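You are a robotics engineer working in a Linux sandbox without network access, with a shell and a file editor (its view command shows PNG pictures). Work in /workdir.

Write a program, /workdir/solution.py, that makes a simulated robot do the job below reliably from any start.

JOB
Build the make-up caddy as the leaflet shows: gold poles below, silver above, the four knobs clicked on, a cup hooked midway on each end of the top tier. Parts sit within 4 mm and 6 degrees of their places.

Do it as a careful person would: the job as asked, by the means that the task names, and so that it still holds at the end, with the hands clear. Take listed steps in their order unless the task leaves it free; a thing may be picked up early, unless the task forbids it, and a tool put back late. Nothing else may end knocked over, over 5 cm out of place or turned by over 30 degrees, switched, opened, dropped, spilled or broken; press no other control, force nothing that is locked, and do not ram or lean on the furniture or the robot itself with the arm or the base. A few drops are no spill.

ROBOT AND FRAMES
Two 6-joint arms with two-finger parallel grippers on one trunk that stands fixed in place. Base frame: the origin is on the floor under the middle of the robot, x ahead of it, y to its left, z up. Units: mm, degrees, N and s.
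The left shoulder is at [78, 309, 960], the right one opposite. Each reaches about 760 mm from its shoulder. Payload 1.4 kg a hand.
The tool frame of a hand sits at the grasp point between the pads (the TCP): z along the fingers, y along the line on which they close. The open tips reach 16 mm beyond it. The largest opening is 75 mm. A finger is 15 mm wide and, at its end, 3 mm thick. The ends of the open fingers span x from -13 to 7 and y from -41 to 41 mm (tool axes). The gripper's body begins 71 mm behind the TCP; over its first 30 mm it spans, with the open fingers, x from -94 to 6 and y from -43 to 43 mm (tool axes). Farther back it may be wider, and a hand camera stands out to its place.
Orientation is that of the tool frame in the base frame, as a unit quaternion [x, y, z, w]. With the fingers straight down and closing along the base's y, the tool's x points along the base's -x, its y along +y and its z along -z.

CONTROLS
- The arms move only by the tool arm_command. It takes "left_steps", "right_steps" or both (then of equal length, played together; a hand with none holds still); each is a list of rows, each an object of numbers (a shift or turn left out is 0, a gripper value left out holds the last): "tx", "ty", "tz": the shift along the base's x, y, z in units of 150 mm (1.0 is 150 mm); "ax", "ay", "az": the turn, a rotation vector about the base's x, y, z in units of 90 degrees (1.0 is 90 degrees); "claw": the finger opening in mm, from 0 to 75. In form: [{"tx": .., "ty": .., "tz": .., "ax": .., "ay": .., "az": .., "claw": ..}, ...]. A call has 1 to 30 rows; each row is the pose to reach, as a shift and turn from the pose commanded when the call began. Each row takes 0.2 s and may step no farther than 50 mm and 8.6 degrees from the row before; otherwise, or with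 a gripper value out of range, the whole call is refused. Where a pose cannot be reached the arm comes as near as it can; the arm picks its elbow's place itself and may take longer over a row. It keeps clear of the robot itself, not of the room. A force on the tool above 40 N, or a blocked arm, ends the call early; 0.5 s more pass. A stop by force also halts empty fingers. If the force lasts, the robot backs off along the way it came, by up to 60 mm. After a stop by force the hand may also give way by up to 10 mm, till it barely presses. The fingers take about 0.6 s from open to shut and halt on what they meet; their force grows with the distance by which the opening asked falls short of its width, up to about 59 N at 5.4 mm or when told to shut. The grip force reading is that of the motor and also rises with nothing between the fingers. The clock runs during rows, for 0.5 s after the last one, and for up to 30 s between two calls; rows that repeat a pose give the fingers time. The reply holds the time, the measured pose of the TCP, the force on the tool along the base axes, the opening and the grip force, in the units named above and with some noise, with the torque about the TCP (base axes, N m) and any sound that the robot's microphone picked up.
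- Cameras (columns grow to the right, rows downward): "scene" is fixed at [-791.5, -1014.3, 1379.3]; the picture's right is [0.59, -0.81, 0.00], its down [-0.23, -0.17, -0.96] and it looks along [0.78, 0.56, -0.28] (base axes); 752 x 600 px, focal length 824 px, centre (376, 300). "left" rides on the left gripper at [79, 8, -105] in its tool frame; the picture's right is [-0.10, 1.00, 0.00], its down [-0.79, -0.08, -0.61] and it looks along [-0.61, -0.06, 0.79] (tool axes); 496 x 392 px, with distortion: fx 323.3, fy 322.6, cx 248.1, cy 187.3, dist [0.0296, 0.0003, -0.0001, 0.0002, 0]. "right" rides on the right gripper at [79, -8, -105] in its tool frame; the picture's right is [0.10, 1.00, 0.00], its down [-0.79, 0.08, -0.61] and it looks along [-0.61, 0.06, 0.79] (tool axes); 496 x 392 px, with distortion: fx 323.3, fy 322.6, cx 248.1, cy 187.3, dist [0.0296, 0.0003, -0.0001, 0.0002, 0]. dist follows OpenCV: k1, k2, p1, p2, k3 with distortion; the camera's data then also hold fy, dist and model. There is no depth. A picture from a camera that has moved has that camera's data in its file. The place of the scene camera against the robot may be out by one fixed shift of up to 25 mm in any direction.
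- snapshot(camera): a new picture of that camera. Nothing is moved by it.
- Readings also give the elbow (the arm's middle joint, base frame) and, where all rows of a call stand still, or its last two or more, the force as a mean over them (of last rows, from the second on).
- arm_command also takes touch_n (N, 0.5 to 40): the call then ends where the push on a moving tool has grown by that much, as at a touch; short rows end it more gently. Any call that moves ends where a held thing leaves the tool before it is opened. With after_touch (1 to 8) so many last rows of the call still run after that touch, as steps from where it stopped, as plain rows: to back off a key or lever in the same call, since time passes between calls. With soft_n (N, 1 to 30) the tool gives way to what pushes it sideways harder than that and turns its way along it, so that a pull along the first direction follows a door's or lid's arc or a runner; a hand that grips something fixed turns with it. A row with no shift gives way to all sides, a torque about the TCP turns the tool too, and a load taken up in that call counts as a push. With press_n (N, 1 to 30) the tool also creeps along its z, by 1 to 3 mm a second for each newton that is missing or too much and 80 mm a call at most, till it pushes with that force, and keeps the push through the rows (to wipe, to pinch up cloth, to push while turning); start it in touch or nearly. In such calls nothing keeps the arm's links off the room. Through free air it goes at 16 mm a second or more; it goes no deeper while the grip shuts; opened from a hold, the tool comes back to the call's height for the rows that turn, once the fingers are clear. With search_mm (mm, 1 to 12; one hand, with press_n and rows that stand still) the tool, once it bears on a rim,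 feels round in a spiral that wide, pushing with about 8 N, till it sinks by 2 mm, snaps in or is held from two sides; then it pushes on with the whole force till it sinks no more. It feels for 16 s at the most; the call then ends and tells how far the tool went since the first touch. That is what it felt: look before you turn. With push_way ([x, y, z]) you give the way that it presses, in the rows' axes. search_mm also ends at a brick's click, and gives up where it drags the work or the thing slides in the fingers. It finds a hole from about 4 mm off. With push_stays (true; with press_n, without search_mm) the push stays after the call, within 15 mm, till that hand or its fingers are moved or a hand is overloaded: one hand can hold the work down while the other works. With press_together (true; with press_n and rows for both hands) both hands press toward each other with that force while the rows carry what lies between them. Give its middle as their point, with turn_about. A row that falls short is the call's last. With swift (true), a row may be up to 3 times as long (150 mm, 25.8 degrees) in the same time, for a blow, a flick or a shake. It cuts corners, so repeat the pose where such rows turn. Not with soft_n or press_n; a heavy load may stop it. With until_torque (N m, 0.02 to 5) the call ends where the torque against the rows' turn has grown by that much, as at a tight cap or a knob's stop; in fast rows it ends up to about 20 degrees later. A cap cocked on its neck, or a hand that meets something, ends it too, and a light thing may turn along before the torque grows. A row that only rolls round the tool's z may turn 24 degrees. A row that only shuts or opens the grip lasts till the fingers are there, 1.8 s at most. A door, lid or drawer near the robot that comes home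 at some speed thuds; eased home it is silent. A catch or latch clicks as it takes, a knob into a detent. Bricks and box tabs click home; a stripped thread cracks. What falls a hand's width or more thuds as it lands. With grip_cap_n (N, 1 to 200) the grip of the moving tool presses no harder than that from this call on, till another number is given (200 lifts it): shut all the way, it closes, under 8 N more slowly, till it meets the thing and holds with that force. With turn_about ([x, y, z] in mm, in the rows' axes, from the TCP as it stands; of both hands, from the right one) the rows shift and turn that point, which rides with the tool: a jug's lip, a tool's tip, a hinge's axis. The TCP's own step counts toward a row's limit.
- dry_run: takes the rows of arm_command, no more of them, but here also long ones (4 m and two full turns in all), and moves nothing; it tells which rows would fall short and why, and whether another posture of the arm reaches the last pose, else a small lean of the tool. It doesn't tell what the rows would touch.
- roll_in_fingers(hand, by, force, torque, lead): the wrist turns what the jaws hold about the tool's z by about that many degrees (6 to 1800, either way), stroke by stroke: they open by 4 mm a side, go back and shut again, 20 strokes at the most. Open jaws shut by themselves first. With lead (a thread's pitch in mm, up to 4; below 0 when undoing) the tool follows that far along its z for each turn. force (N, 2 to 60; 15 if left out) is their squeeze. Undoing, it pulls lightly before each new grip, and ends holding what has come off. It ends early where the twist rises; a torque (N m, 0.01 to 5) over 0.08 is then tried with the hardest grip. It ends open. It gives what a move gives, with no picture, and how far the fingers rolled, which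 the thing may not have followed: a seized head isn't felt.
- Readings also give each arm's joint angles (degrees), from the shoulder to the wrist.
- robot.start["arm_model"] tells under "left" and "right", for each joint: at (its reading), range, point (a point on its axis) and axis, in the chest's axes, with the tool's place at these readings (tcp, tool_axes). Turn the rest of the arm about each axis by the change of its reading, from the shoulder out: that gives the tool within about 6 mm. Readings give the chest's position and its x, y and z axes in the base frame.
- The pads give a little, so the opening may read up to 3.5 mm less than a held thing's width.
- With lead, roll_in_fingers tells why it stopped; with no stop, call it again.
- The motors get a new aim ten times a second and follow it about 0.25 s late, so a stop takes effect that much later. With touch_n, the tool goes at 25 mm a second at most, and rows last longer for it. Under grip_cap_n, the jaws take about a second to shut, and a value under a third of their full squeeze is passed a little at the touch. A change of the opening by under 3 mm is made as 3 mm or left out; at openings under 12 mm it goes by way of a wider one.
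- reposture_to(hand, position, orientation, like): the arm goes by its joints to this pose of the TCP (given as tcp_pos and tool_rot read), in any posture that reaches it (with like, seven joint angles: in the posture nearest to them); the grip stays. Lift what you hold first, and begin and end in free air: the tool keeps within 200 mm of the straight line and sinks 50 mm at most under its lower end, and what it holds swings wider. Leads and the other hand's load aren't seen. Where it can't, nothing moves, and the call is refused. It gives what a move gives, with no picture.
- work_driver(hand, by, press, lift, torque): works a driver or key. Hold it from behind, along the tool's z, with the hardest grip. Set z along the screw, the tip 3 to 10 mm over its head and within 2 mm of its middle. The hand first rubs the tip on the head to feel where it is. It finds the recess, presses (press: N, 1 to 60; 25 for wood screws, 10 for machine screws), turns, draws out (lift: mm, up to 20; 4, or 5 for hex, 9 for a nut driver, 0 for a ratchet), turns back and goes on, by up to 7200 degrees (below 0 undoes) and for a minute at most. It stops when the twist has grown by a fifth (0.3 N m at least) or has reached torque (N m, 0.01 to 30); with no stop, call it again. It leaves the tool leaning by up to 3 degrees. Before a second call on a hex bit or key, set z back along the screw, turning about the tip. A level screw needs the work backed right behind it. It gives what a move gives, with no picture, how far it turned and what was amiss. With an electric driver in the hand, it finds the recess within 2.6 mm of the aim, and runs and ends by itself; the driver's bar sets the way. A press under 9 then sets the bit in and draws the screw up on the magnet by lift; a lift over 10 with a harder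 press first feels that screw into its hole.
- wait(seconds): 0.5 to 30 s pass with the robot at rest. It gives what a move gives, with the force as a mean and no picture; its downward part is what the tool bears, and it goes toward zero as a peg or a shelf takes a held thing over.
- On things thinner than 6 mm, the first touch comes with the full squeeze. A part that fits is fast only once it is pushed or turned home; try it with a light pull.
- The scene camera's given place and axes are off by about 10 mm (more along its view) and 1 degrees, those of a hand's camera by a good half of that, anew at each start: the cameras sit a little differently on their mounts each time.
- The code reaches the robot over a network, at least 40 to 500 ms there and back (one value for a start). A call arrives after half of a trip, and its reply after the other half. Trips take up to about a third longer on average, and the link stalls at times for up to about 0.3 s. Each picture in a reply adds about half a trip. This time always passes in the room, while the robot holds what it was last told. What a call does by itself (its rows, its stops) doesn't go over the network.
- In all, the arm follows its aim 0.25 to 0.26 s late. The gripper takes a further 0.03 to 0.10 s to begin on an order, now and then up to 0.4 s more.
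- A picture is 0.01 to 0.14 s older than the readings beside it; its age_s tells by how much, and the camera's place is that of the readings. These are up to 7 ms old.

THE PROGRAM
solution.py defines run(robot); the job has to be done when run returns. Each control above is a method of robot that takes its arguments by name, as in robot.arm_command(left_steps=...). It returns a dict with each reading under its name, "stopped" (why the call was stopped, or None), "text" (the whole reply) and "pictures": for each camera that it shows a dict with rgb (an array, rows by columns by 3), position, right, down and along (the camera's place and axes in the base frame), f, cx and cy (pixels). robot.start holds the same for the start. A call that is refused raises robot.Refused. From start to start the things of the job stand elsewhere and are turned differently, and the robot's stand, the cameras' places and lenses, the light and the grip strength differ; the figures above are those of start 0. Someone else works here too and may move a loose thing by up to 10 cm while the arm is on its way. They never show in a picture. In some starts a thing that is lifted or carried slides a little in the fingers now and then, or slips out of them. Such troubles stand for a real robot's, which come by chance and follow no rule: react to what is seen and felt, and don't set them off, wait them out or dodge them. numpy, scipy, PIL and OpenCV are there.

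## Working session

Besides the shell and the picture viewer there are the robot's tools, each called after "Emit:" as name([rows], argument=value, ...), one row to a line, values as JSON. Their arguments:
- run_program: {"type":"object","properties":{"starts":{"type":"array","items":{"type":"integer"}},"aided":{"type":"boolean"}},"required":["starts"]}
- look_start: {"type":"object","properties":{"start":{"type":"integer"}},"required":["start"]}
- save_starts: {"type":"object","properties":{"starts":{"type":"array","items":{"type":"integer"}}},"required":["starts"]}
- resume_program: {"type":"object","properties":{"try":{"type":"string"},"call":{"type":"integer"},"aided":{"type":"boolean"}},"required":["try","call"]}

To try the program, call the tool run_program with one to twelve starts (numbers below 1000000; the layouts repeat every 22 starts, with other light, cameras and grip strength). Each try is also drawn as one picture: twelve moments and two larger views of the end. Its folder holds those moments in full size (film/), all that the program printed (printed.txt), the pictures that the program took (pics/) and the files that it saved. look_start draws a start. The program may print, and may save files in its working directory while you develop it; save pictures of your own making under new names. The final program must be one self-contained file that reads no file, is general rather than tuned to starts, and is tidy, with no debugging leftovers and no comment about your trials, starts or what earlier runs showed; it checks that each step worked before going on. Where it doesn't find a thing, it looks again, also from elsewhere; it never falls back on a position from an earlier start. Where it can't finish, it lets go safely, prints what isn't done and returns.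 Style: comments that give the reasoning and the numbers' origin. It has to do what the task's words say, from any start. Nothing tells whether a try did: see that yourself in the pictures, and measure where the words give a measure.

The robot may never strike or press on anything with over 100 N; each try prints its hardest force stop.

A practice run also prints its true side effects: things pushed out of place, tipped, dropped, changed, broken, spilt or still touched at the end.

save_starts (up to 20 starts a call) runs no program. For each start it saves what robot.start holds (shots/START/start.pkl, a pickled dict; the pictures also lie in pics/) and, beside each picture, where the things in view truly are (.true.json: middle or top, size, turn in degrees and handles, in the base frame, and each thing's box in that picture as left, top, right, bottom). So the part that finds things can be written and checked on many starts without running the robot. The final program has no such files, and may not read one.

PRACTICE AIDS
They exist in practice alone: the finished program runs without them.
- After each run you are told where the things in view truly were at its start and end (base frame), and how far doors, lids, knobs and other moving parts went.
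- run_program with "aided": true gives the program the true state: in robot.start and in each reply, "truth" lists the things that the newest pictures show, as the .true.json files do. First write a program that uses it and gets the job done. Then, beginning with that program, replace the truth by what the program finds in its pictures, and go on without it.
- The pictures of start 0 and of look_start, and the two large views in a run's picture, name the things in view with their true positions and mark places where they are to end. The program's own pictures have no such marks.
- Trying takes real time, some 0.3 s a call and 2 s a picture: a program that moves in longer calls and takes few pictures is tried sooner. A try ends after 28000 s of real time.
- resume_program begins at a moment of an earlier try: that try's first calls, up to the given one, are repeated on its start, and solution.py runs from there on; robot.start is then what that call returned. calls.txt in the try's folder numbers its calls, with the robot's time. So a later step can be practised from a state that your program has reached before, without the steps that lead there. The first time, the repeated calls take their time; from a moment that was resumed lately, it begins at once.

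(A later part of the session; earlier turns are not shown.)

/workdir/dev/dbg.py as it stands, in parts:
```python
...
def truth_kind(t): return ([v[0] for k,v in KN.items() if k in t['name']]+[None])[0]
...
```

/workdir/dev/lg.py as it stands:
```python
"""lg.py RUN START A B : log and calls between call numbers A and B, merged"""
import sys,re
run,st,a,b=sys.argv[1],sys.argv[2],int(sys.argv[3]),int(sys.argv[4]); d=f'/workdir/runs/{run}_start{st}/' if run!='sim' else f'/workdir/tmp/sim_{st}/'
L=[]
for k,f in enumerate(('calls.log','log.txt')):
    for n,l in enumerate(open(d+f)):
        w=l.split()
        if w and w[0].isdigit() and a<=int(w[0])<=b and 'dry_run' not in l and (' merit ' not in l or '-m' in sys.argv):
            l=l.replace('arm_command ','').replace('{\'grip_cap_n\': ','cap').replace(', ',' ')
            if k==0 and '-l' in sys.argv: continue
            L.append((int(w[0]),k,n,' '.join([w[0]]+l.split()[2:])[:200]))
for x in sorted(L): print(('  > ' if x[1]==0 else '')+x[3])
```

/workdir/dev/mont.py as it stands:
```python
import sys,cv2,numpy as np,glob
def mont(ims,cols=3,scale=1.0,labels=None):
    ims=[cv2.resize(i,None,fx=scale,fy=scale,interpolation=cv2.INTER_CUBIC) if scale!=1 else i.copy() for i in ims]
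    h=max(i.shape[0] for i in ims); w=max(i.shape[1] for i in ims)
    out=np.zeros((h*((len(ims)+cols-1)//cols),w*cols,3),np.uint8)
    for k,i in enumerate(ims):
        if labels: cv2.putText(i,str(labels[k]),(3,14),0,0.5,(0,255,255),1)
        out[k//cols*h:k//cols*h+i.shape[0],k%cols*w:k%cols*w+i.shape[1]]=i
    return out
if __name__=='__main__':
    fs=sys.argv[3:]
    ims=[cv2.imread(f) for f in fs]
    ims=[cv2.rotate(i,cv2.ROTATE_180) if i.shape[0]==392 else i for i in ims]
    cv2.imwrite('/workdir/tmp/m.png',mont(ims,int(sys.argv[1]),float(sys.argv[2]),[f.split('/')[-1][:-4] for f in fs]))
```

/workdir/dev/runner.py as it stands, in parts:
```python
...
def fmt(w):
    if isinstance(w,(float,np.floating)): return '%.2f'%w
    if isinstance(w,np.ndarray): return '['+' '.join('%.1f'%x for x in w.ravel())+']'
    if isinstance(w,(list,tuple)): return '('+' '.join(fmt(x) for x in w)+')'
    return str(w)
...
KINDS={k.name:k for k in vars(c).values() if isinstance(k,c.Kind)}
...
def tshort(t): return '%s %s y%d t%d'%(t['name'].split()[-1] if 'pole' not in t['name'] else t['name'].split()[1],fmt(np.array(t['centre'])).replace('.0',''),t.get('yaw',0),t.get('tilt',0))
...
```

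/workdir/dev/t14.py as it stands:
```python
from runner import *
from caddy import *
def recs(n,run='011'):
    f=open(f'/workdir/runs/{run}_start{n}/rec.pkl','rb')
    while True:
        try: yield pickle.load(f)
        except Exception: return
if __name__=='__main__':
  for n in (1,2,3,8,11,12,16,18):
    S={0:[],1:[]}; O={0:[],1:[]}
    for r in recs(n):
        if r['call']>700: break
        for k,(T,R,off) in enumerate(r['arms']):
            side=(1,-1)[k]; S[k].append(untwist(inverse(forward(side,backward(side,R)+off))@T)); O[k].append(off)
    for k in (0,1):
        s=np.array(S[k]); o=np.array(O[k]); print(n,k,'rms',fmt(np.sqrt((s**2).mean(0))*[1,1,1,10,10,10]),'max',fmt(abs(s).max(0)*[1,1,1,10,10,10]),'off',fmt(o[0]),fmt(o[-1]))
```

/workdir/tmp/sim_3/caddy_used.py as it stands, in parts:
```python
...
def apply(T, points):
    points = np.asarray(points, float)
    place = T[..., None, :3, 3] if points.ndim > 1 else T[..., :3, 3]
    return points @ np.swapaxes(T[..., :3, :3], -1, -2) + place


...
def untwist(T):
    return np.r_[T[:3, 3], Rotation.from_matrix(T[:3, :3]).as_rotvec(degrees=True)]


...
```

```bash
cd /workdir; head -3 runs/015_start7/truth.log | cut -c1-400; grep "^481" runs/015_start7/truth.log | cut -c1-700; python3 dev/mont.py 2 0.6 runs/015_start7/ov/0487.jpg runs/015_start7/ov/0495.jpg runs/015_start7/ov/0500.jpg runs/015_start7/ov/0503.jpg
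cat > dev/t30.py <<'EOF'
from t14 import *
import sys
run,n,kind,a,b=sys.argv[1],sys.argv[2],sys.argv[3],int(sys.argv[4]),int(sys.argv[5])
for r in recs(n,run):
    if a<=r['call']<=b:
        print(r['call'],[ (fmt(apply(T,KINDS[k].shape.middle)),fmt(untwist(T)[3:]),h) for k,T,h in r['known'] if k==kind],'|',[tshort(t) for t in r['truth'] if truth_kind(t) is KINDS[kind]])
EOF
cd dev; python3 t30.py 015 7 tier 470 510
```

```text
63 survey | base [505 -156 775] y27 t0 | tier [567 123 766] y16 t4 | tier [509 -499 767] y-79 t0 | gold [282 203 813] y-89 t0 | silver [295 -487 797] y-89 t0 | gold [283 151 813] y-89 t0 | silver [294 -435 797] y-89 t0 | gold [284 99 813] y-89 t0 | silver [293 -383 797] y-89 t0 | gold [285 47 813] y-89 t0 | silver [292 -331 797] y-89 t0 | cup [339 131 776] y36 t0 | cup [342 -440 776] y155 t0 | kno
90 base | base [440 -81 775] y91 t0 | tier [567 123 766] y16 t4 | tier [509 -499 767] y-79 t0 | gold [282 203 813] y-89 t0 | silver [295 -487 797] y-89 t0 | gold [283 151 813] y-89 t0 | silver [294 -435 797] y-89 t0 | gold [284 99 813] y-89 t0 | silver [293 -383 797] y-89 t0 | gold [285 47 813] y-89 t0 | silver [292 -331 797] y-89 t0 | cup [339 131 776] y36 t0 | cup [342 -440 776] y155 t0 | knob [
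130 gold pole 1 | base [440 -81 775] y91 t0 | tier [567 123 766] y16 t4 | tier [509 -499 767] y-79 t0 | gold [282 203 813] y-89 t0 | silver [295 -487 797] y-89 t0 | gold [283 151 813] y-89 t0 | silver [294 -435 797] y-89 t0 | gold [284 99 813] y-89 t0 | silver [293 -383 797] y-89 t0 | gold [489 -168 833] y-149 t0 | silver [292 -331 797] y-89 t0 | cup [339 131 776] y36 t0 | cup [342 -440 776] y155 
481 silver pole 4 | base [440 -81 775] y91 t0 | tier [567 123 766] y16 t4 | tier [440 -81 877] y-89 t0 | gold [487 8 833] y-31 t0 | silver [489 -168 919] y-89 t0 | gold [391 6 833] y-60 t0 | silver [394 -169 919] y-74 t0 | gold [393 -169 833] y-103 t0 | silver [392 7 920] y-103 t0 | gold [489 -168 833] y-148 t0 | silver [487 8 920] y-44 t0 | cup [339 131 776] y36 t0 | cup [342 -440 776] y155 t0 | knob [389 192 764] y132 t83 | knob [490 -495 763] y-85 t82 | knob [271 -286 764] y117 t83
480 [('[427.2 -74.3 876.6]', '[-0.4 0.1 -87.9]', False), ('[549.6 133.0 765.5]', '[0.2 4.5 17.7]', False)] | ['tier [567 123 766] y16 t4', 'tier [440 -81 877] y-89 t0']
487 [('[427.1 -74.5 876.6]', '[-0.4 0.1 -87.9]', False), ('[548.4 136.6 750.7]', '[0.9 3.9 17.2]', False)] | ['tier [567 123 766] y16 t4', 'tier [440 -81 877] y-89 t0']
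495 [('[427.2 -74.6 876.6]', '[-0.4 0.1 -87.9]', False), ('[546.6 128.7 749.9]', '[0.5 4.9 17.6]', False)] | ['tier [567 123 766] y16 t4', 'tier [440 -81 877] y-89 t0']
500 [('[427.1 -75.3 876.6]', '[-0.3 0.1 -87.8]', False), ('[547.3 130.9 748.4]', '[1.4 4.7 17.2]', False)] | ['tier [567 123 766] y16 t4', 'tier [440 -81 877] y-89 t0']
503 [('[427.0 -75.4 876.6]', '[-0.3 0.0 -87.8]', False), ('[549.7 129.6 747.2]', '[2.1 4.7 18.1]', False)] | ['tier [567 123 766] y16 t4', 'tier [440 -81 877] y-89 t0']
```

View /workdir/tmp/m.png

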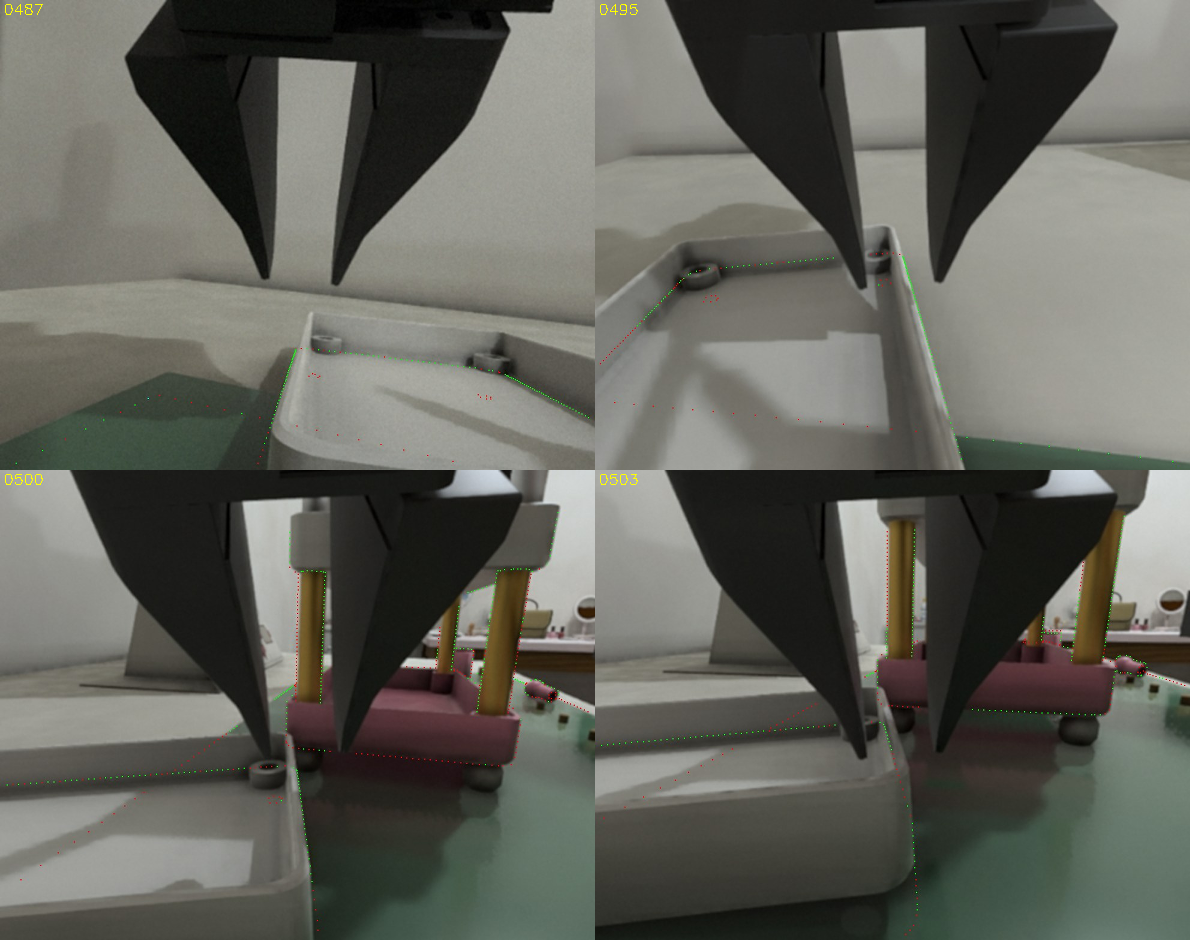

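```bash
cd /workdir; cat dev/t23.py; ls runs/014_start1/lk | wc -l; ls runs/015_start1/lk | wc -l; python3 dev/lg.py 015 4 440 520 -l | cut -c1-150
```

```text
"""edge measures on recorded looks"""
from t14 import *
import json,glob
from PIL import Image
import functools
@functools.cache
def index(d):
    cmd={int(l.split()[0]) for l in open(d+'/calls.log')}; fs=sorted((f for f in glob.glob(d+'/pics/*.png') if '/000_' not in f),key=lambda f:int(f.split('/')[-1].split('_')[0]))
    return dict(zip([k for k in range(1,max(cmd)+20) if k not in cmd],fs))
def pic(d,call,name):
    for k in (call,call-1):
        f=index(d).get(k)
        if not f or 'scene' in f: return
        if name in f.split('/')[-1]:
            p=json.load(open(f[:-4]+'.json')); p['rgb']=np.array(Image.open(f).convert('RGB')); return p
def cases(kindname,runs,every=1):
    for run,n in runs:
        d=f'/workdir/runs/{run}_start{n}'; b=load(sorted(glob.glob(d+'/ck/base_*'))[0]); i=0
        for r in recs(n,run):
            if not any(k==kindname for k,_ in r['merits']) or len(r['merits'])>2 or r['call']>(420 if 'gold' in kindname else 1100): continue
            i+=1
            if i%every: continue
            ps=[(a,pic(d,r['call'],a.name),s) for a,s in zip(b.arms,r['arms'])]
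            for a,p,(T,R,off) in ps: a.q=backward(a.side,R); a.slop.T=np.eye(4); a.slop.T=inverse(a.T)@T
            held=[T for k,T,h in r['known'] if h]
            for a in b.arms: a.width=({'gold pole':12.6,'silver pole':12.6,'knob':19.2}.get(kindname,3) if held and norm(held[0][:3,3]-a.T[:3,3])<130 and a is min(b.arms,key=lambda a:norm(held[0][:3,3]-a.T[:3,3])) else 34 if not held else 75)
            views=[View(p,a.balance,[a.T@a.mount.T],a.blocks()+b.other(a).blocks()) for a,p,s in ps if p]
            yield n,r,views,b
def variant(name):
    def strength(self,rise,level,shows_as):
        brighter=rise.mean(2); s=np.sqrt(brighter**2+2*((rise-brighter[...,None])**2).sum(2)); s[shows_as==BORE]=brighter[shows_as==BORE]
        col=self.thing.kind.colour; o=shows_as==OUTLINE
        if col:
            c_=-rise[o]@col
            if col is not GOLDEN or name=='colour': s[o]=c_
            elif name=='plain': pass
            elif name=='max': s[o]=np.maximum(c_,.5*s[o])
            elif name in('rel','relmix'):
                inside,outside=level[o]-rise[o]/2+8,level[o]+rise[o]/2+8
                g=lambda x: np.log(np.maximum(x[...,2],1)/np.maximum((x[...,0]+x[...,1])/2,1))
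                k=g(outside)-g(inside)
                s[o]=s[o]*np.clip(k/.1+(.5 if name=='relmix' else 0),0,1)
        return s/(level.mean(2)+25)
    Sighting.strength=strength
if __name__=='__main__':
  names=('colour','plain','max','rel','relmix'); out={k:[] for k in names}; rng=np.random.default_rng(0)
  runs=[('011',n) for n in (1,2,8,11,12)]+[('014',n) for n in (1,3,7,14,16,18)]
  for n,r,views,b in cases('gold pole',runs[int(sys.argv[1])::2],2):
    gold=[(i,T,h) for i,(k,T,h) in enumerate(r['known']) if k=='gold pole']
    i=min(gold,key=lambda g:min(norm(g[1][:3,3]+[0,0,70]-a.T[:3,3]) for a in b.arms)-100*g[2])[0]
    kicks=rng.normal(size=(4,6))*[1.2,1.2,1.2,.7,.7,0]
    for name in names:
        variant(name); res=[]
        for kick in kicks:
            B=Belief(); things=[Thing(B,KINDS[k],None,T,spread(0,0)) for k,T,h in r['known']]; t=things[i]
            t.guess.T=t.guess.T@shift(z=60)@twist(kick)@shift(z=-60); t.loosen(1.5,1.5)
            sh,cnt=agreement(fit(B,views,things,[t]),t); res.append((sh,t.middle))
        m=np.array([x[1] for x in res]); v=unit(views[0].T[:3,3]-m[0]); dm=m-np.median(m,0)
        if len(views)==1: dm-=np.outer(dm@v,v)
        out[name].append((np.mean([x[0] for x in res]),norm(dm).max(),len(views)))
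  for name in names:
    o=np.array(out[name])
    for nv in (1,2): q=o[o[:,2]==nv]; print(name,nv,len(q),'share',np.percentile(q[:,0],[5,25,50]).round(2),'scatter',np.percentile(q[:,1],[50,75,90,97]).round(2))
0
173
440 push [-0.0 -0.1 -5.5 0.0 0.0 0.2] 905.97 [0.6 0.3 -0.9] 2.61
441 push [-1.3 0.2 -7.6 0.0 0.2 -0.2] 898.38 [2.3 -1.0 -1.0] -0.11
442 push [0.4 -0.5 -1.8 -0.3 -0.2 -0.1] 896.86 [-1.0 0.6 -1.2] 3.17
443 push [0.0 -0.4 -4.6 -0.2 -0.0 -0.0] 892.10 [1.2 -1.2 -0.9] 3.59
444 push [0.1 -0.9 -4.6 -0.4 -0.3 -0.0] 887.43 [2.4 0.3 2.4] 4.06
445 push [0.6 -1.4 -1.2 -0.4 -0.3 -0.0] 885.93 [-2.3 1.3 4.0] 7.98
446 eased [-0.9 -0.7 3.4 -0.3 0.1 -0.1] [1.7 -2.4 -1.7] True
450 look ((tier 0.90))
450 seated [0.5 -0.9 0.1 -0.5 -0.5 -0.3]
451 done lower tier cpu 260.25
451 == silver pole 1
451 prepare cup [393.7 -360.2 774.5] False 0.29
451 prepare cup [574.6 101.9 774.2] False 0.31
451 prepare knob [560.7 -197.6 762.3] False 1.64
451 prepare knob [517.5 -406.8 761.3] False 0.08
451 prepare knob [429.6 325.3 756.4] False 0.19
451 prepare knob [470.8 -198.8 762.0] False 0.10
451 direct (0.07 0.08 0.11 0.06) right
455 look ((silver pole 0.90))
455 pick silver pole [0.1 0.2 -0.3 -0.0 -0.1 -0.0]
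457 look ((silver pole 0.90))
457 pick silver pole [0.1 0.1 -0.3 -0.0 -0.1 -0.0]
462 at [0.5 -0.6 0.9 -0.1 0.2 -0.1] [1.1 -1.2 -1.4]
463 width 12.50 14
464 TROUBLE silver pole 1 the silver pole slipped out of the right hand
465 done silver pole 1 cpu 266.53
487 refit tier 0.51 425 0.86 489 29.74 73.02
487 refit knob 0.41 212 0.84 210 3.07 26.44
487 review silver pole 0.88 None
487 review silver pole 0.81 None
487 review silver pole 0.84 None
487 review tier 0.85 None
487 review cup 0.81 None
487 review knob 0.83 None
487 find silver pole 0.69 [438.1 -410.5 759.7]
487 == silver pole 1
487 prepare cup [393.5 -359.7 773.6] False 0.29
487 prepare cup [574.6 102.2 774.0] False 0.31
487 prepare knob [560.8 -197.3 761.9] False 2.04
487 prepare knob [524.2 -411.6 761.2] False 1.14
487 prepare knob [429.6 325.6 756.4] False 0.19
487 prepare knob [470.9 -198.5 761.6] False 0.10
487 direct (0.25 0.26 0.30 1.87) right
491 look ((silver pole 0.86))
491 pick silver pole [0.5 -0.1 -0.1 0.1 0.0 -0.0]
493 look ((silver pole 0.90))
493 pick silver pole [0.2 -0.2 -0.0 0.1 0.1 -0.0]
494 at [-0.6 0.3 0.4 0.0 0.4 -0.2] [-1.1 -0.3 0.1]
495 width 12.50 14
497 refit silver pole 0.49 113 0.85 124 4.85 2.90
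497 look ((silver pole 0.83))
497 held [-1.0 -5.2 -0.4 0.3 3.1 0.5] 12.50
497 watch 0.13 238 [-45.8 241.0 126.1] False
501 look ((tier 0.90))
505 look ((silver pole 0.88) (tier 0.84))
505 hover [-0.5 -5.2 -1.0 0.5 2.2 0.5]
509 look ((silver pole 0.87) (tier 0.78))
509 watched 28.00 117.21
509 gap 12 [-0.9 0.1 27.8 0.0 0.2 -0.0] [0.3 -0.4 0.2 0.0 -0.2 0.0]
512 look ((silver pole 0.87) (tier 0.81))
512 watched 27.00 110.42
512 gap 3 [-0.4 0.5 18.4 0.1 0.3 -0.0] [-0.6 0.0 -1.2 -0.1 0.1 -0.0]
516 look ((silver pole 0.85) (tier 0.75))
516 watched 24.00 112.66
516 gap 3 [0.3 -0.3 18.9 0.2 0.2 -0.0] [-0.0 -0.1 0.1 -0.0 -0.1 0.0]
518 push [0.7 -0.5 -2.2 0.0 -0.2 0.1] 944.11 [0.4 -0.1 0.7] 2.79
519 push [-0.6 -0.3 -4.4 -0.2 -0.1 0.2] 939.72 [-0.3 -0.6 1.1] 3.40
520 push [-0.2 0.4 -5.6 0.0 0.1 0.0] 934.11 [-0.8 -0.7 -0.2] 2.78ls: cannot access 'runs/014_start1/lk': No such file or directory
```

```bash
cd /workdir; python3 dev/lg.py 015 4 455 466 | cut -c1-190; python3 dev/lg.py 015 4 520 735 -l | grep -v "push\|watched\|prepare" | cut -c1-130; cd dev; python3 t30.py 015 4 "silver pole" 455 505 | cut -c1-500
```

```text
455 look ((silver pole 0.90))
455 pick silver pole [0.1 0.2 -0.3 -0.0 -0.1 -0.0]
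  > 456 right 4 [4.4 2.6 -39.2 0.4 -0.1 0.8] [442.4 -420.8 824.5] F [-0.7 -0.5 0.5] w 33.4 0.0
457 look ((silver pole 0.90))
457 pick silver pole [0.1 0.1 -0.3 -0.0 -0.1 -0.0]
  > 458 right 3 [-0.1 1.5 -21.7 -0.3 -0.1 0.2] [443.2 -418.1 803.9] F [0.2 -0.2 0.4] w 33.4 0.1
  > 459 right 1 [-1.2 -1.4 -0.8 -0.1 0.1 -0.1] [442.1 -419.1 802.2] F [-0.4 -0.3 0.9] w 33.4 0.2
  > 460 right 1 [-0.1 -0.3 0.7 -0.1 -0.1 -0.1] [441.8 -419.2 802.2] F [0.7 0.0 -0.4] w 33.4 0.1
  > 461 right 1 [0.1 -0.2 0.5 -0.1 -0.0 0.0] [441.1 -418.8 801.3] F [0.8 -1.4 -0.9] w 33.4 0.1
  > 462 right 1 [0.5 -0.3 0.9 -0.1 0.1 -0.0] [441.5 -418.9 802.3] F [1.1 -1.2 -1.4] w 33.4 0.1
462 at [0.5 -0.6 0.9 -0.1 0.2 -0.1] [1.1 -1.2 -1.4]
  > 463 right 3 [0.0 0.0 0.0 0.0 0.0 0.0] 0.0 cap200} [440.1 -417.1 802.4] F [0.1 0.2 -0.4] w 12.5 53.6
463 width 12.50 14
  > 464 right 6 [0.1 -0.1 61.0 0.0 -0.0 0.0] [442.8 -419.1 863.6] F [0.2 -0.1 -0.2] w 0.0 41.9 stopped in row 6 (right hand): the held thing left the tool; the commanded pose is now the meas
464 TROUBLE silver pole 1 the silver pole slipped out of the right hand
465 done silver pole 1 cpu 266.53
  > 466 right 3 [0.0 0.0 0.0 0.0 0.0 0.0] 34.0 cap200} [442.8 -418.9 863.2] F [0.2 0.1 -0.1] w 33.8 0.1
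524 eased [1.0 -0.6 1.8 0.0 -0.2 0.0] [0.0 0.2 -1.4] True
528 look ((silver pole 0.87))
528 seated [0.6 0.3 -0.7 0.4 0.1 -0.0]
529 done silver pole 1 cpu 289.47
529 == silver pole 2
529 direct (0.63 0.94 2.37) left
535 refit silver pole 0.24 95 0.64 95 4.41 23.14
535 look ((silver pole 0.63))
535 pick silver pole [-5.7 -4.4 -0.1 -0.0 -0.0 -0.0]
538 look ((silver pole 0.61))
538 pick silver pole [-5.3 -6.6 -0.5 -0.6 0.1 0.0]
538 TROUBLE silver pole 2 the silver pole has moved
539 done silver pole 2 cpu 292.69
542 == silver pole 2
542 direct (0.96 1.20 2.59) left
545 look ((silver pole 0.59))
545 pick silver pole [1.4 -0.1 0.0 -0.0 -0.0 0.0]
548 look ((silver pole 0.75))
548 pick silver pole [1.7 -0.5 0.0 0.0 0.0 -0.0]
552 at [-0.3 0.8 0.1 0.3 -0.0 0.0] [-0.7 0.6 -0.1]
553 width 12.50 14
555 look ((silver pole 0.61))
555 held [2.7 -0.0 0.1 -0.1 -0.7 -0.1] 12.50
555 watch -0.04 160 [-21.4 -233.4 86.1] False
559 look ((tier 0.81))
563 look ((silver pole 0.62) (tier 0.92))
563 hover [1.9 -0.0 -1.2 -0.2 -0.5 -0.1]
566 refit silver pole 0.58 169 0.95 143 10.34 9.79
566 look ((silver pole 0.92) (tier 0.80))
566 gap 12 [-1.2 -0.7 35.6 -0.4 0.1 0.0] [-0.0 -1.9 8.1 -0.2 0.0 0.0]
570 look ((silver pole 0.89) (tier 0.77))
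570 gap 3 [0.1 -0.3 18.6 -0.0 0.3 -0.0] [0.0 0.6 -0.8 0.1 0.1 -0.0]
574 look ((silver pole 0.90) (tier 0.71))
574 gap 3 [-0.4 1.5 18.4 0.3 0.0 -0.0] [-0.1 -0.2 -0.3 0.1 -0.0 -0.0]
582 eased [2.3 0.0 1.4 -0.1 -0.4 0.0] [0.4 -0.6 -1.6] True
586 look ((silver pole 0.85))
586 seated [0.1 -0.3 0.6 -0.5 0.2 0.0]
587 done silver pole 2 cpu 307.39
587 == silver pole 3
587 direct (0.83 2.23) right
591 look ((silver pole 0.92))
591 pick silver pole [1.0 -1.0 -0.1 -0.0 -0.0 -0.0]
593 look ((silver pole 0.92))
593 pick silver pole [0.8 -0.7 -0.1 -0.1 -0.0 0.0]
594 at [-0.4 0.3 0.6 -0.1 0.1 0.2] [-0.9 0.5 1.1]
595 width 12.50 14
597 refit silver pole 0.44 97 0.69 127 4.85 9.84
597 look ((silver pole 0.68))
597 held [-1.7 -4.2 -1.2 1.4 2.8 -0.9] 12.50
597 watch -0.06 185 [-214.6 113.8 130.0] False
601 look ((tier 0.83))
605 look ((silver pole 0.75) (tier 0.88))
605 hover [-1.8 -5.0 -1.0 0.8 2.6 0.1]
608 look ((silver pole 0.85) (tier 0.85))
608 gap 12 [-0.1 -2.4 27.7 -0.2 0.3 -0.0] [1.2 -0.9 -0.2 0.3 -0.1 -0.0]
612 look ((silver pole 0.87) (tier 0.84))
612 gap 3 [-0.9 -0.5 16.1 0.1 -0.1 0.0] [-0.2 -0.3 -1.4 0.2 -0.3 0.0]
616 look ((silver pole 0.81) (tier 0.84))
616 gap 3 [-0.4 -0.4 19.3 -0.2 -0.1 0.0] [-0.4 0.3 -0.5 -0.1 -0.2 0.0]
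622 eased [0.3 0.2 0.3 0.2 -0.0 -0.0] [-1.3 -1.1 -0.7] True
626 look ((silver pole 0.84))
626 seated [0.6 1.3 -0.2 0.6 -0.3 -0.0]
627 done silver pole 3 cpu 325.54
627 == silver pole 4
627 direct (1.56) right
630 kept silver pole 0.56 85 0.63 93 11.90 5.71
630 look ((silver pole 0.55))
630 pick silver pole [-1.4 0.3 -0.1 0.0 -0.1 0.5]
632 kept silver pole 0.51 139 0.61 141 10.14 24.52
632 look ((silver pole 0.51))
632 pick silver pole [-1.5 0.2 -0.0 -0.0 -0.0 0.4]
637 at [0.2 -0.3 -2.9 -0.4 -0.1 0.1] [0.8 -1.9 20.5]
638 width 12.90 14
641 kept silver pole 0.41 90 0.58 96 36.58 2.19
641 look ((silver pole 0.42))
641 held [-1.5 -0.3 0.5 -1.3 -0.7 -0.4] 12.90
641 watch -0.04 188 [-2.6 235.2 113.1] False
644 look ((tier 0.60))
648 refit silver pole 0.34 148 0.42 122 1.22 2.39
648 look ((silver pole 0.42) (tier 0.78))
648 hover [-6.1 -0.0 -3.9 -1.6 -4.2 -0.3]
652 kept silver pole 0.43 129 0.44 138 8.46 5.74
652 look ((silver pole 0.43) (tier 0.70))
652 gap 12 [1.3 1.0 31.1 -0.4 -0.2 0.0] [-0.3 0.8 0.3 -0.2 0.5 0.0]
656 kept silver pole 0.35 133 0.41 153 17.09 17.37
656 refit base 0.38 409 0.49 375 7.00 36.36
656 look ((silver pole 0.35) (tier 0.59))
656 gap 3 [1.1 1.0 30.0 0.9 -3.7 -0.0] [-7.2 -2.2 1.6 -0.2 -0.9 -0.0]
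660 kept silver pole 0.27 124 0.40 162 17.50 2.76
660 kept base 0.37 380 0.37 377 0.91 0.82
660 look ((silver pole 0.29) (tier 0.35))
660 gap 3 [7.1 1.4 24.9 0.8 -2.0 -0.0] [-0.1 0.6 0.4 0.0 -0.1 0.0]
667 eased [1.1 3.4 18.4 0.4 -0.3 -0.0] [0.6 -1.0 18.4] False
671 kept silver pole 0.47 117 0.46 116 0.58 3.12
671 refit base 0.23 518 0.37 431 10.30 44.24
671 look ((silver pole 0.51) (tier 0.51))
671 hover [-7.4 0.0 -5.7 -1.5 -4.0 -0.3]
675 kept silver pole 0.42 115 0.40 114 0.44 2.37
675 refit base 0.28 352 0.44 371 5.55 23.46
675 look ((silver pole 0.42) (tier 0.54))
675 gap 12 [-6.4 3.4 31.4 0.3 -1.3 -0.0] [-10.2 0.9 -0.5 -0.4 -0.1 0.0]
679 kept silver pole 0.30 105 0.37 119 7.58 7.65
679 kept base 0.24 432 0.28 444 3.43 17.11
679 look ((silver pole 0.32) (tier 0.35))
679 gap 3 [-4.1 -1.7 15.6 -0.5 1.1 0.0] [-0.1 -0.3 0.6 -0.2 -0.2 -0.0]
687 eased [2.2 0.1 15.4 -0.4 -0.7 -0.0] [2.0 1.0 5.7] False
691 kept silver pole 0.41 113 0.43 121 1.14 4.01
691 kept base 0.29 403 0.35 393 4.79 19.91
691 look ((silver pole 0.41) (tier 0.34))
691 hover [-8.6 -1.0 -6.5 -0.1 0.2 -1.7]
694 refit silver pole 0.33 116 0.43 118 4.26 14.05
694 kept base 0.34 367 0.44 440 10.30 29.25
694 look ((silver pole 0.43) (tier 0.47))
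694 gap 12 [4.2 0.9 31.6 -0.4 -0.8 -0.0] [3.7 1.7 3.1 -0.3 -1.1 -0.0]
698 kept silver pole 0.35 115 0.36 123 2.08 10.97
698 refit base 0.30 400 0.40 426 5.72 9.96
698 look ((silver pole 0.37) (tier 0.49))
698 gap 3 [-0.3 -0.7 13.3 0.0 -0.5 -0.0] [-0.9 0.9 -6.0 -0.0 -0.2 0.0]
702 kept silver pole 0.37 114 0.35 119 3.26 6.12
702 kept base 0.33 419 0.37 420 0.73 2.51
702 look ((silver pole 0.38) (tier 0.38))
702 gap 3 [0.2 0.3 19.5 0.3 0.2 -0.0] [-0.1 0.2 -0.2 -0.1 0.2 0.0]
709 eased [0.6 -0.2 13.0 -0.1 -0.8 0.0] [1.5 0.6 -1.5] False
712 kept silver pole 0.39 125 0.37 134 0.70 1.63
712 kept base 0.34 414 0.33 434 4.40 6.51
712 look ((silver pole 0.40) (tier 0.40))
712 hover [-13.9 -0.6 -3.6 -0.1 -1.7 -1.8]
715 kept silver pole 0.36 127 0.43 142 3.96 4.79
715 kept base 0.28 416 0.33 431 2.20 12.47
715 look ((silver pole 0.37) (tier 0.31))
715 gap 12 [2.7 0.3 29.9 0.0 -0.6 0.0] [0.2 0.5 0.0 0.0 -0.2 0.0]
719 kept silver pole 0.37 123 0.38 136 5.29 0.88
719 refit base 0.29 432 0.38 443 0.42 6.50
719 look ((silver pole 0.37) (tier 0.43))
719 gap 3 [2.1 2.5 20.6 0.3 0.6 -0.0] [-0.2 1.6 0.6 0.2 0.3 -0.0]
723 kept silver pole 0.34 122 0.37 130 3.12 4.11
723 kept base 0.34 435 0.32 437 0.98 2.38
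723 look ((silver pole 0.36) (tier 0.47))
723 gap 3 [2.2 -0.3 18.1 -0.1 -0.1 0.0] [0.1 -0.3 -0.1 -0.1 -0.2 0.0]
732 eased [0.4 -1.9 9.0 -0.2 0.1 0.0] [0.4 0.0 -1.3] False
733 TROUBLE silver pole 4 the silver pole does not go home
734 done silver pole 4 cpu 393.63
735 == silver pole 4
735 direct (0.51) right
735 watch 0.22 164 [-23.5 224.3 114.3] False
455 [('[431.3 -252.4 795.1]', '[0.0 0.0 2.9]', False), ('[434.0 -304.4 795.0]', '[0.2 0.1 2.9]', False), ('[436.6 -356.5 795.0]', '[0.4 0.1 2.9]', False), ('[439.5 -407.9 794.7]', '[0.2 0.1 2.9]', False)] | ['silver [444 -408 797] y-88 t0', 'silver [442 -357 797] y-88 t0', 'silver [440 -305 797] y-88 t0', 'silver [438 -253 797] y-88 t0']
457 [('[431.3 -252.5 795.1]', '[0.0 0.0 2.9]', False), ('[434.0 -304.4 794.9]', '[0.2 0.1 2.9]', False), ('[436.6 -356.5 794.9]', '[0.4 0.0 2.9]', False), ('[439.5 -407.9 794.7]', '[0.2 0.1 3.0]', False)] | ['silver [444 -408 797] y-88 t0', 'silver [442 -357 797] y-88 t0', 'silver [440 -305 797] y-88 t0', 'silver [438 -253 797] y-88 t0']
487 [('[431.4 -252.0 795.0]', '[0.0 0.2 2.8]', False), ('[433.9 -304.0 794.9]', '[0.2 0.3 2.9]', False), ('[436.4 -355.9 794.9]', '[0.4 0.3 2.9]', False)] | ['silver [447 -458 758] y51 t102', 'silver [442 -357 797] y-88 t0', 'silver [440 -305 797] y-88 t0', 'silver [438 -253 797] y-88 t0']
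491 [('[431.9 -252.2 795.0]', '[0.1 0.2 2.8]', False), ('[434.0 -304.0 794.9]', '[0.2 0.2 2.9]', False), ('[436.5 -355.8 794.8]', '[0.3 0.3 2.9]', False), ('[442.3 -456.0 754.1]', '[69.3 77.1 -62.8]', False)] | ['silver [447 -458 758] y51 t102', 'silver [442 -357 797] y-88 t0', 'silver [440 -305 797] y-88 t0', 'silver [438 -253 797] y-88 t0']
493 [('[431.7 -252.2 795.0]', '[0.1 0.4 2.8]', False), ('[434.0 -304.0 794.9]', '[0.2 0.3 2.9]', False), ('[436.5 -355.8 794.8]', '[0.3 0.3 2.9]', False), ('[442.3 -456.0 754.1]', '[69.2 77.2 -62.9]', False)] | ['silver [447 -458 758] y51 t102', 'silver [442 -357 797] y-88 t0', 'silver [440 -305 797] y-88 t0', 'silver [438 -253 797] y-88 t0']
497 [('[431.7 -255.8 854.1]', '[0.4 3.1 2.6]', True), ('[434.0 -304.0 794.9]', '[0.2 0.2 2.9]', False), ('[436.5 -355.8 794.8]', '[0.3 0.3 2.9]', False), ('[442.3 -456.1 754.1]', '[69.3 77.1 -62.9]', False)] | ['silver [447 -458 758] y51 t102', 'silver [442 -357 797] y-88 t0', 'silver [440 -305 797] y-88 t0', 'silver [437 -256 857] y-90 t1']
501 [('[432.6 -255.9 854.7]', '[0.5 3.0 2.6]', True), ('[434.0 -304.0 795.0]', '[0.2 0.2 2.9]', False), ('[436.5 -355.9 794.8]', '[0.3 0.3 2.9]', False), ('[442.3 -456.1 754.1]', '[69.3 77.1 -62.8]', False)] | ['silver [447 -458 758] y51 t102', 'silver [442 -357 797] y-88 t0', 'silver [440 -305 797] y-88 t0', 'silver [438 -256 858] y-91 t1']
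505 [('[493.6 -94.2 977.9]', '[-0.5 -0.8 18.5]', True), ('[434.0 -304.0 794.9]', '[0.2 0.3 2.9]', False), ('[436.5 -355.9 794.9]', '[0.3 0.3 2.9]', False), ('[442.3 -456.1 754.1]', '[69.3 77.1 -62.8]', False)] | ['silver [447 -458 758] y51 t102', 'silver [442 -357 797] y-88 t0', 'silver [440 -305 797] y-88 t0', 'silver [501 -94 980] y-75 t2']
```

```bash
cd /workdir; ls runs/015_start4/ov | tr '\n' ' ' | cut -c1-50; python3 dev/mont.py 2 0.6 runs/015_start4/ov/0493.jpg runs/015_start4/ov/0497.jpg runs/015_start4/ov/0597.jpg runs/015_start4/ov/0630.jpg runs/015_start4/ov/0632.jpg runs/015_start4/ov/0641.jpg; grep -h " held " runs/01[45]_start*/log.txt | awk '{print}' | cut -d' ' -f3- | sed 's/[][]//g' | awk '{if ($3>2.5||$3<-2.5||$2>3.5||$2<-3.5||$4>3.5||$4<-3.5) print}' | head -50;  grep -h " held " runs/01[45]_start*/log.txt | wc -l
```

```text
0004.jpg 0006.jpg 0010.jpg 0012.jpg 0071.jpg 0084.
  held 2.8 0.6 7.1 -0.0 -4.3 -0.1 12.50
  held -14.5 -0.4 12.0 -0.4 1.5 1.1 12.70
  held -4.8 0.1 3.2 -1.1 7.3 1.4 36.00
  held -4.4 -0.0 -0.3 0.3 2.0 0.1 2.00
  held 3.6 0.0 -0.4 -0.4 -2.9 1.0 19.20
  held -5.3 0.6 8.7 0.1 1.8 -0.3 19.10
  held 1.1 -5.4 4.8 -1.5 1.7 1.1 19.40
  held -0.6 -2.9 -0.9 1.8 0.3 -0.8 12.50
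  held -1.0 -5.2 -0.4 0.3 3.1 0.5 12.50
  held -1.7 -4.2 -1.2 1.4 2.8 -0.9 12.50
167
```

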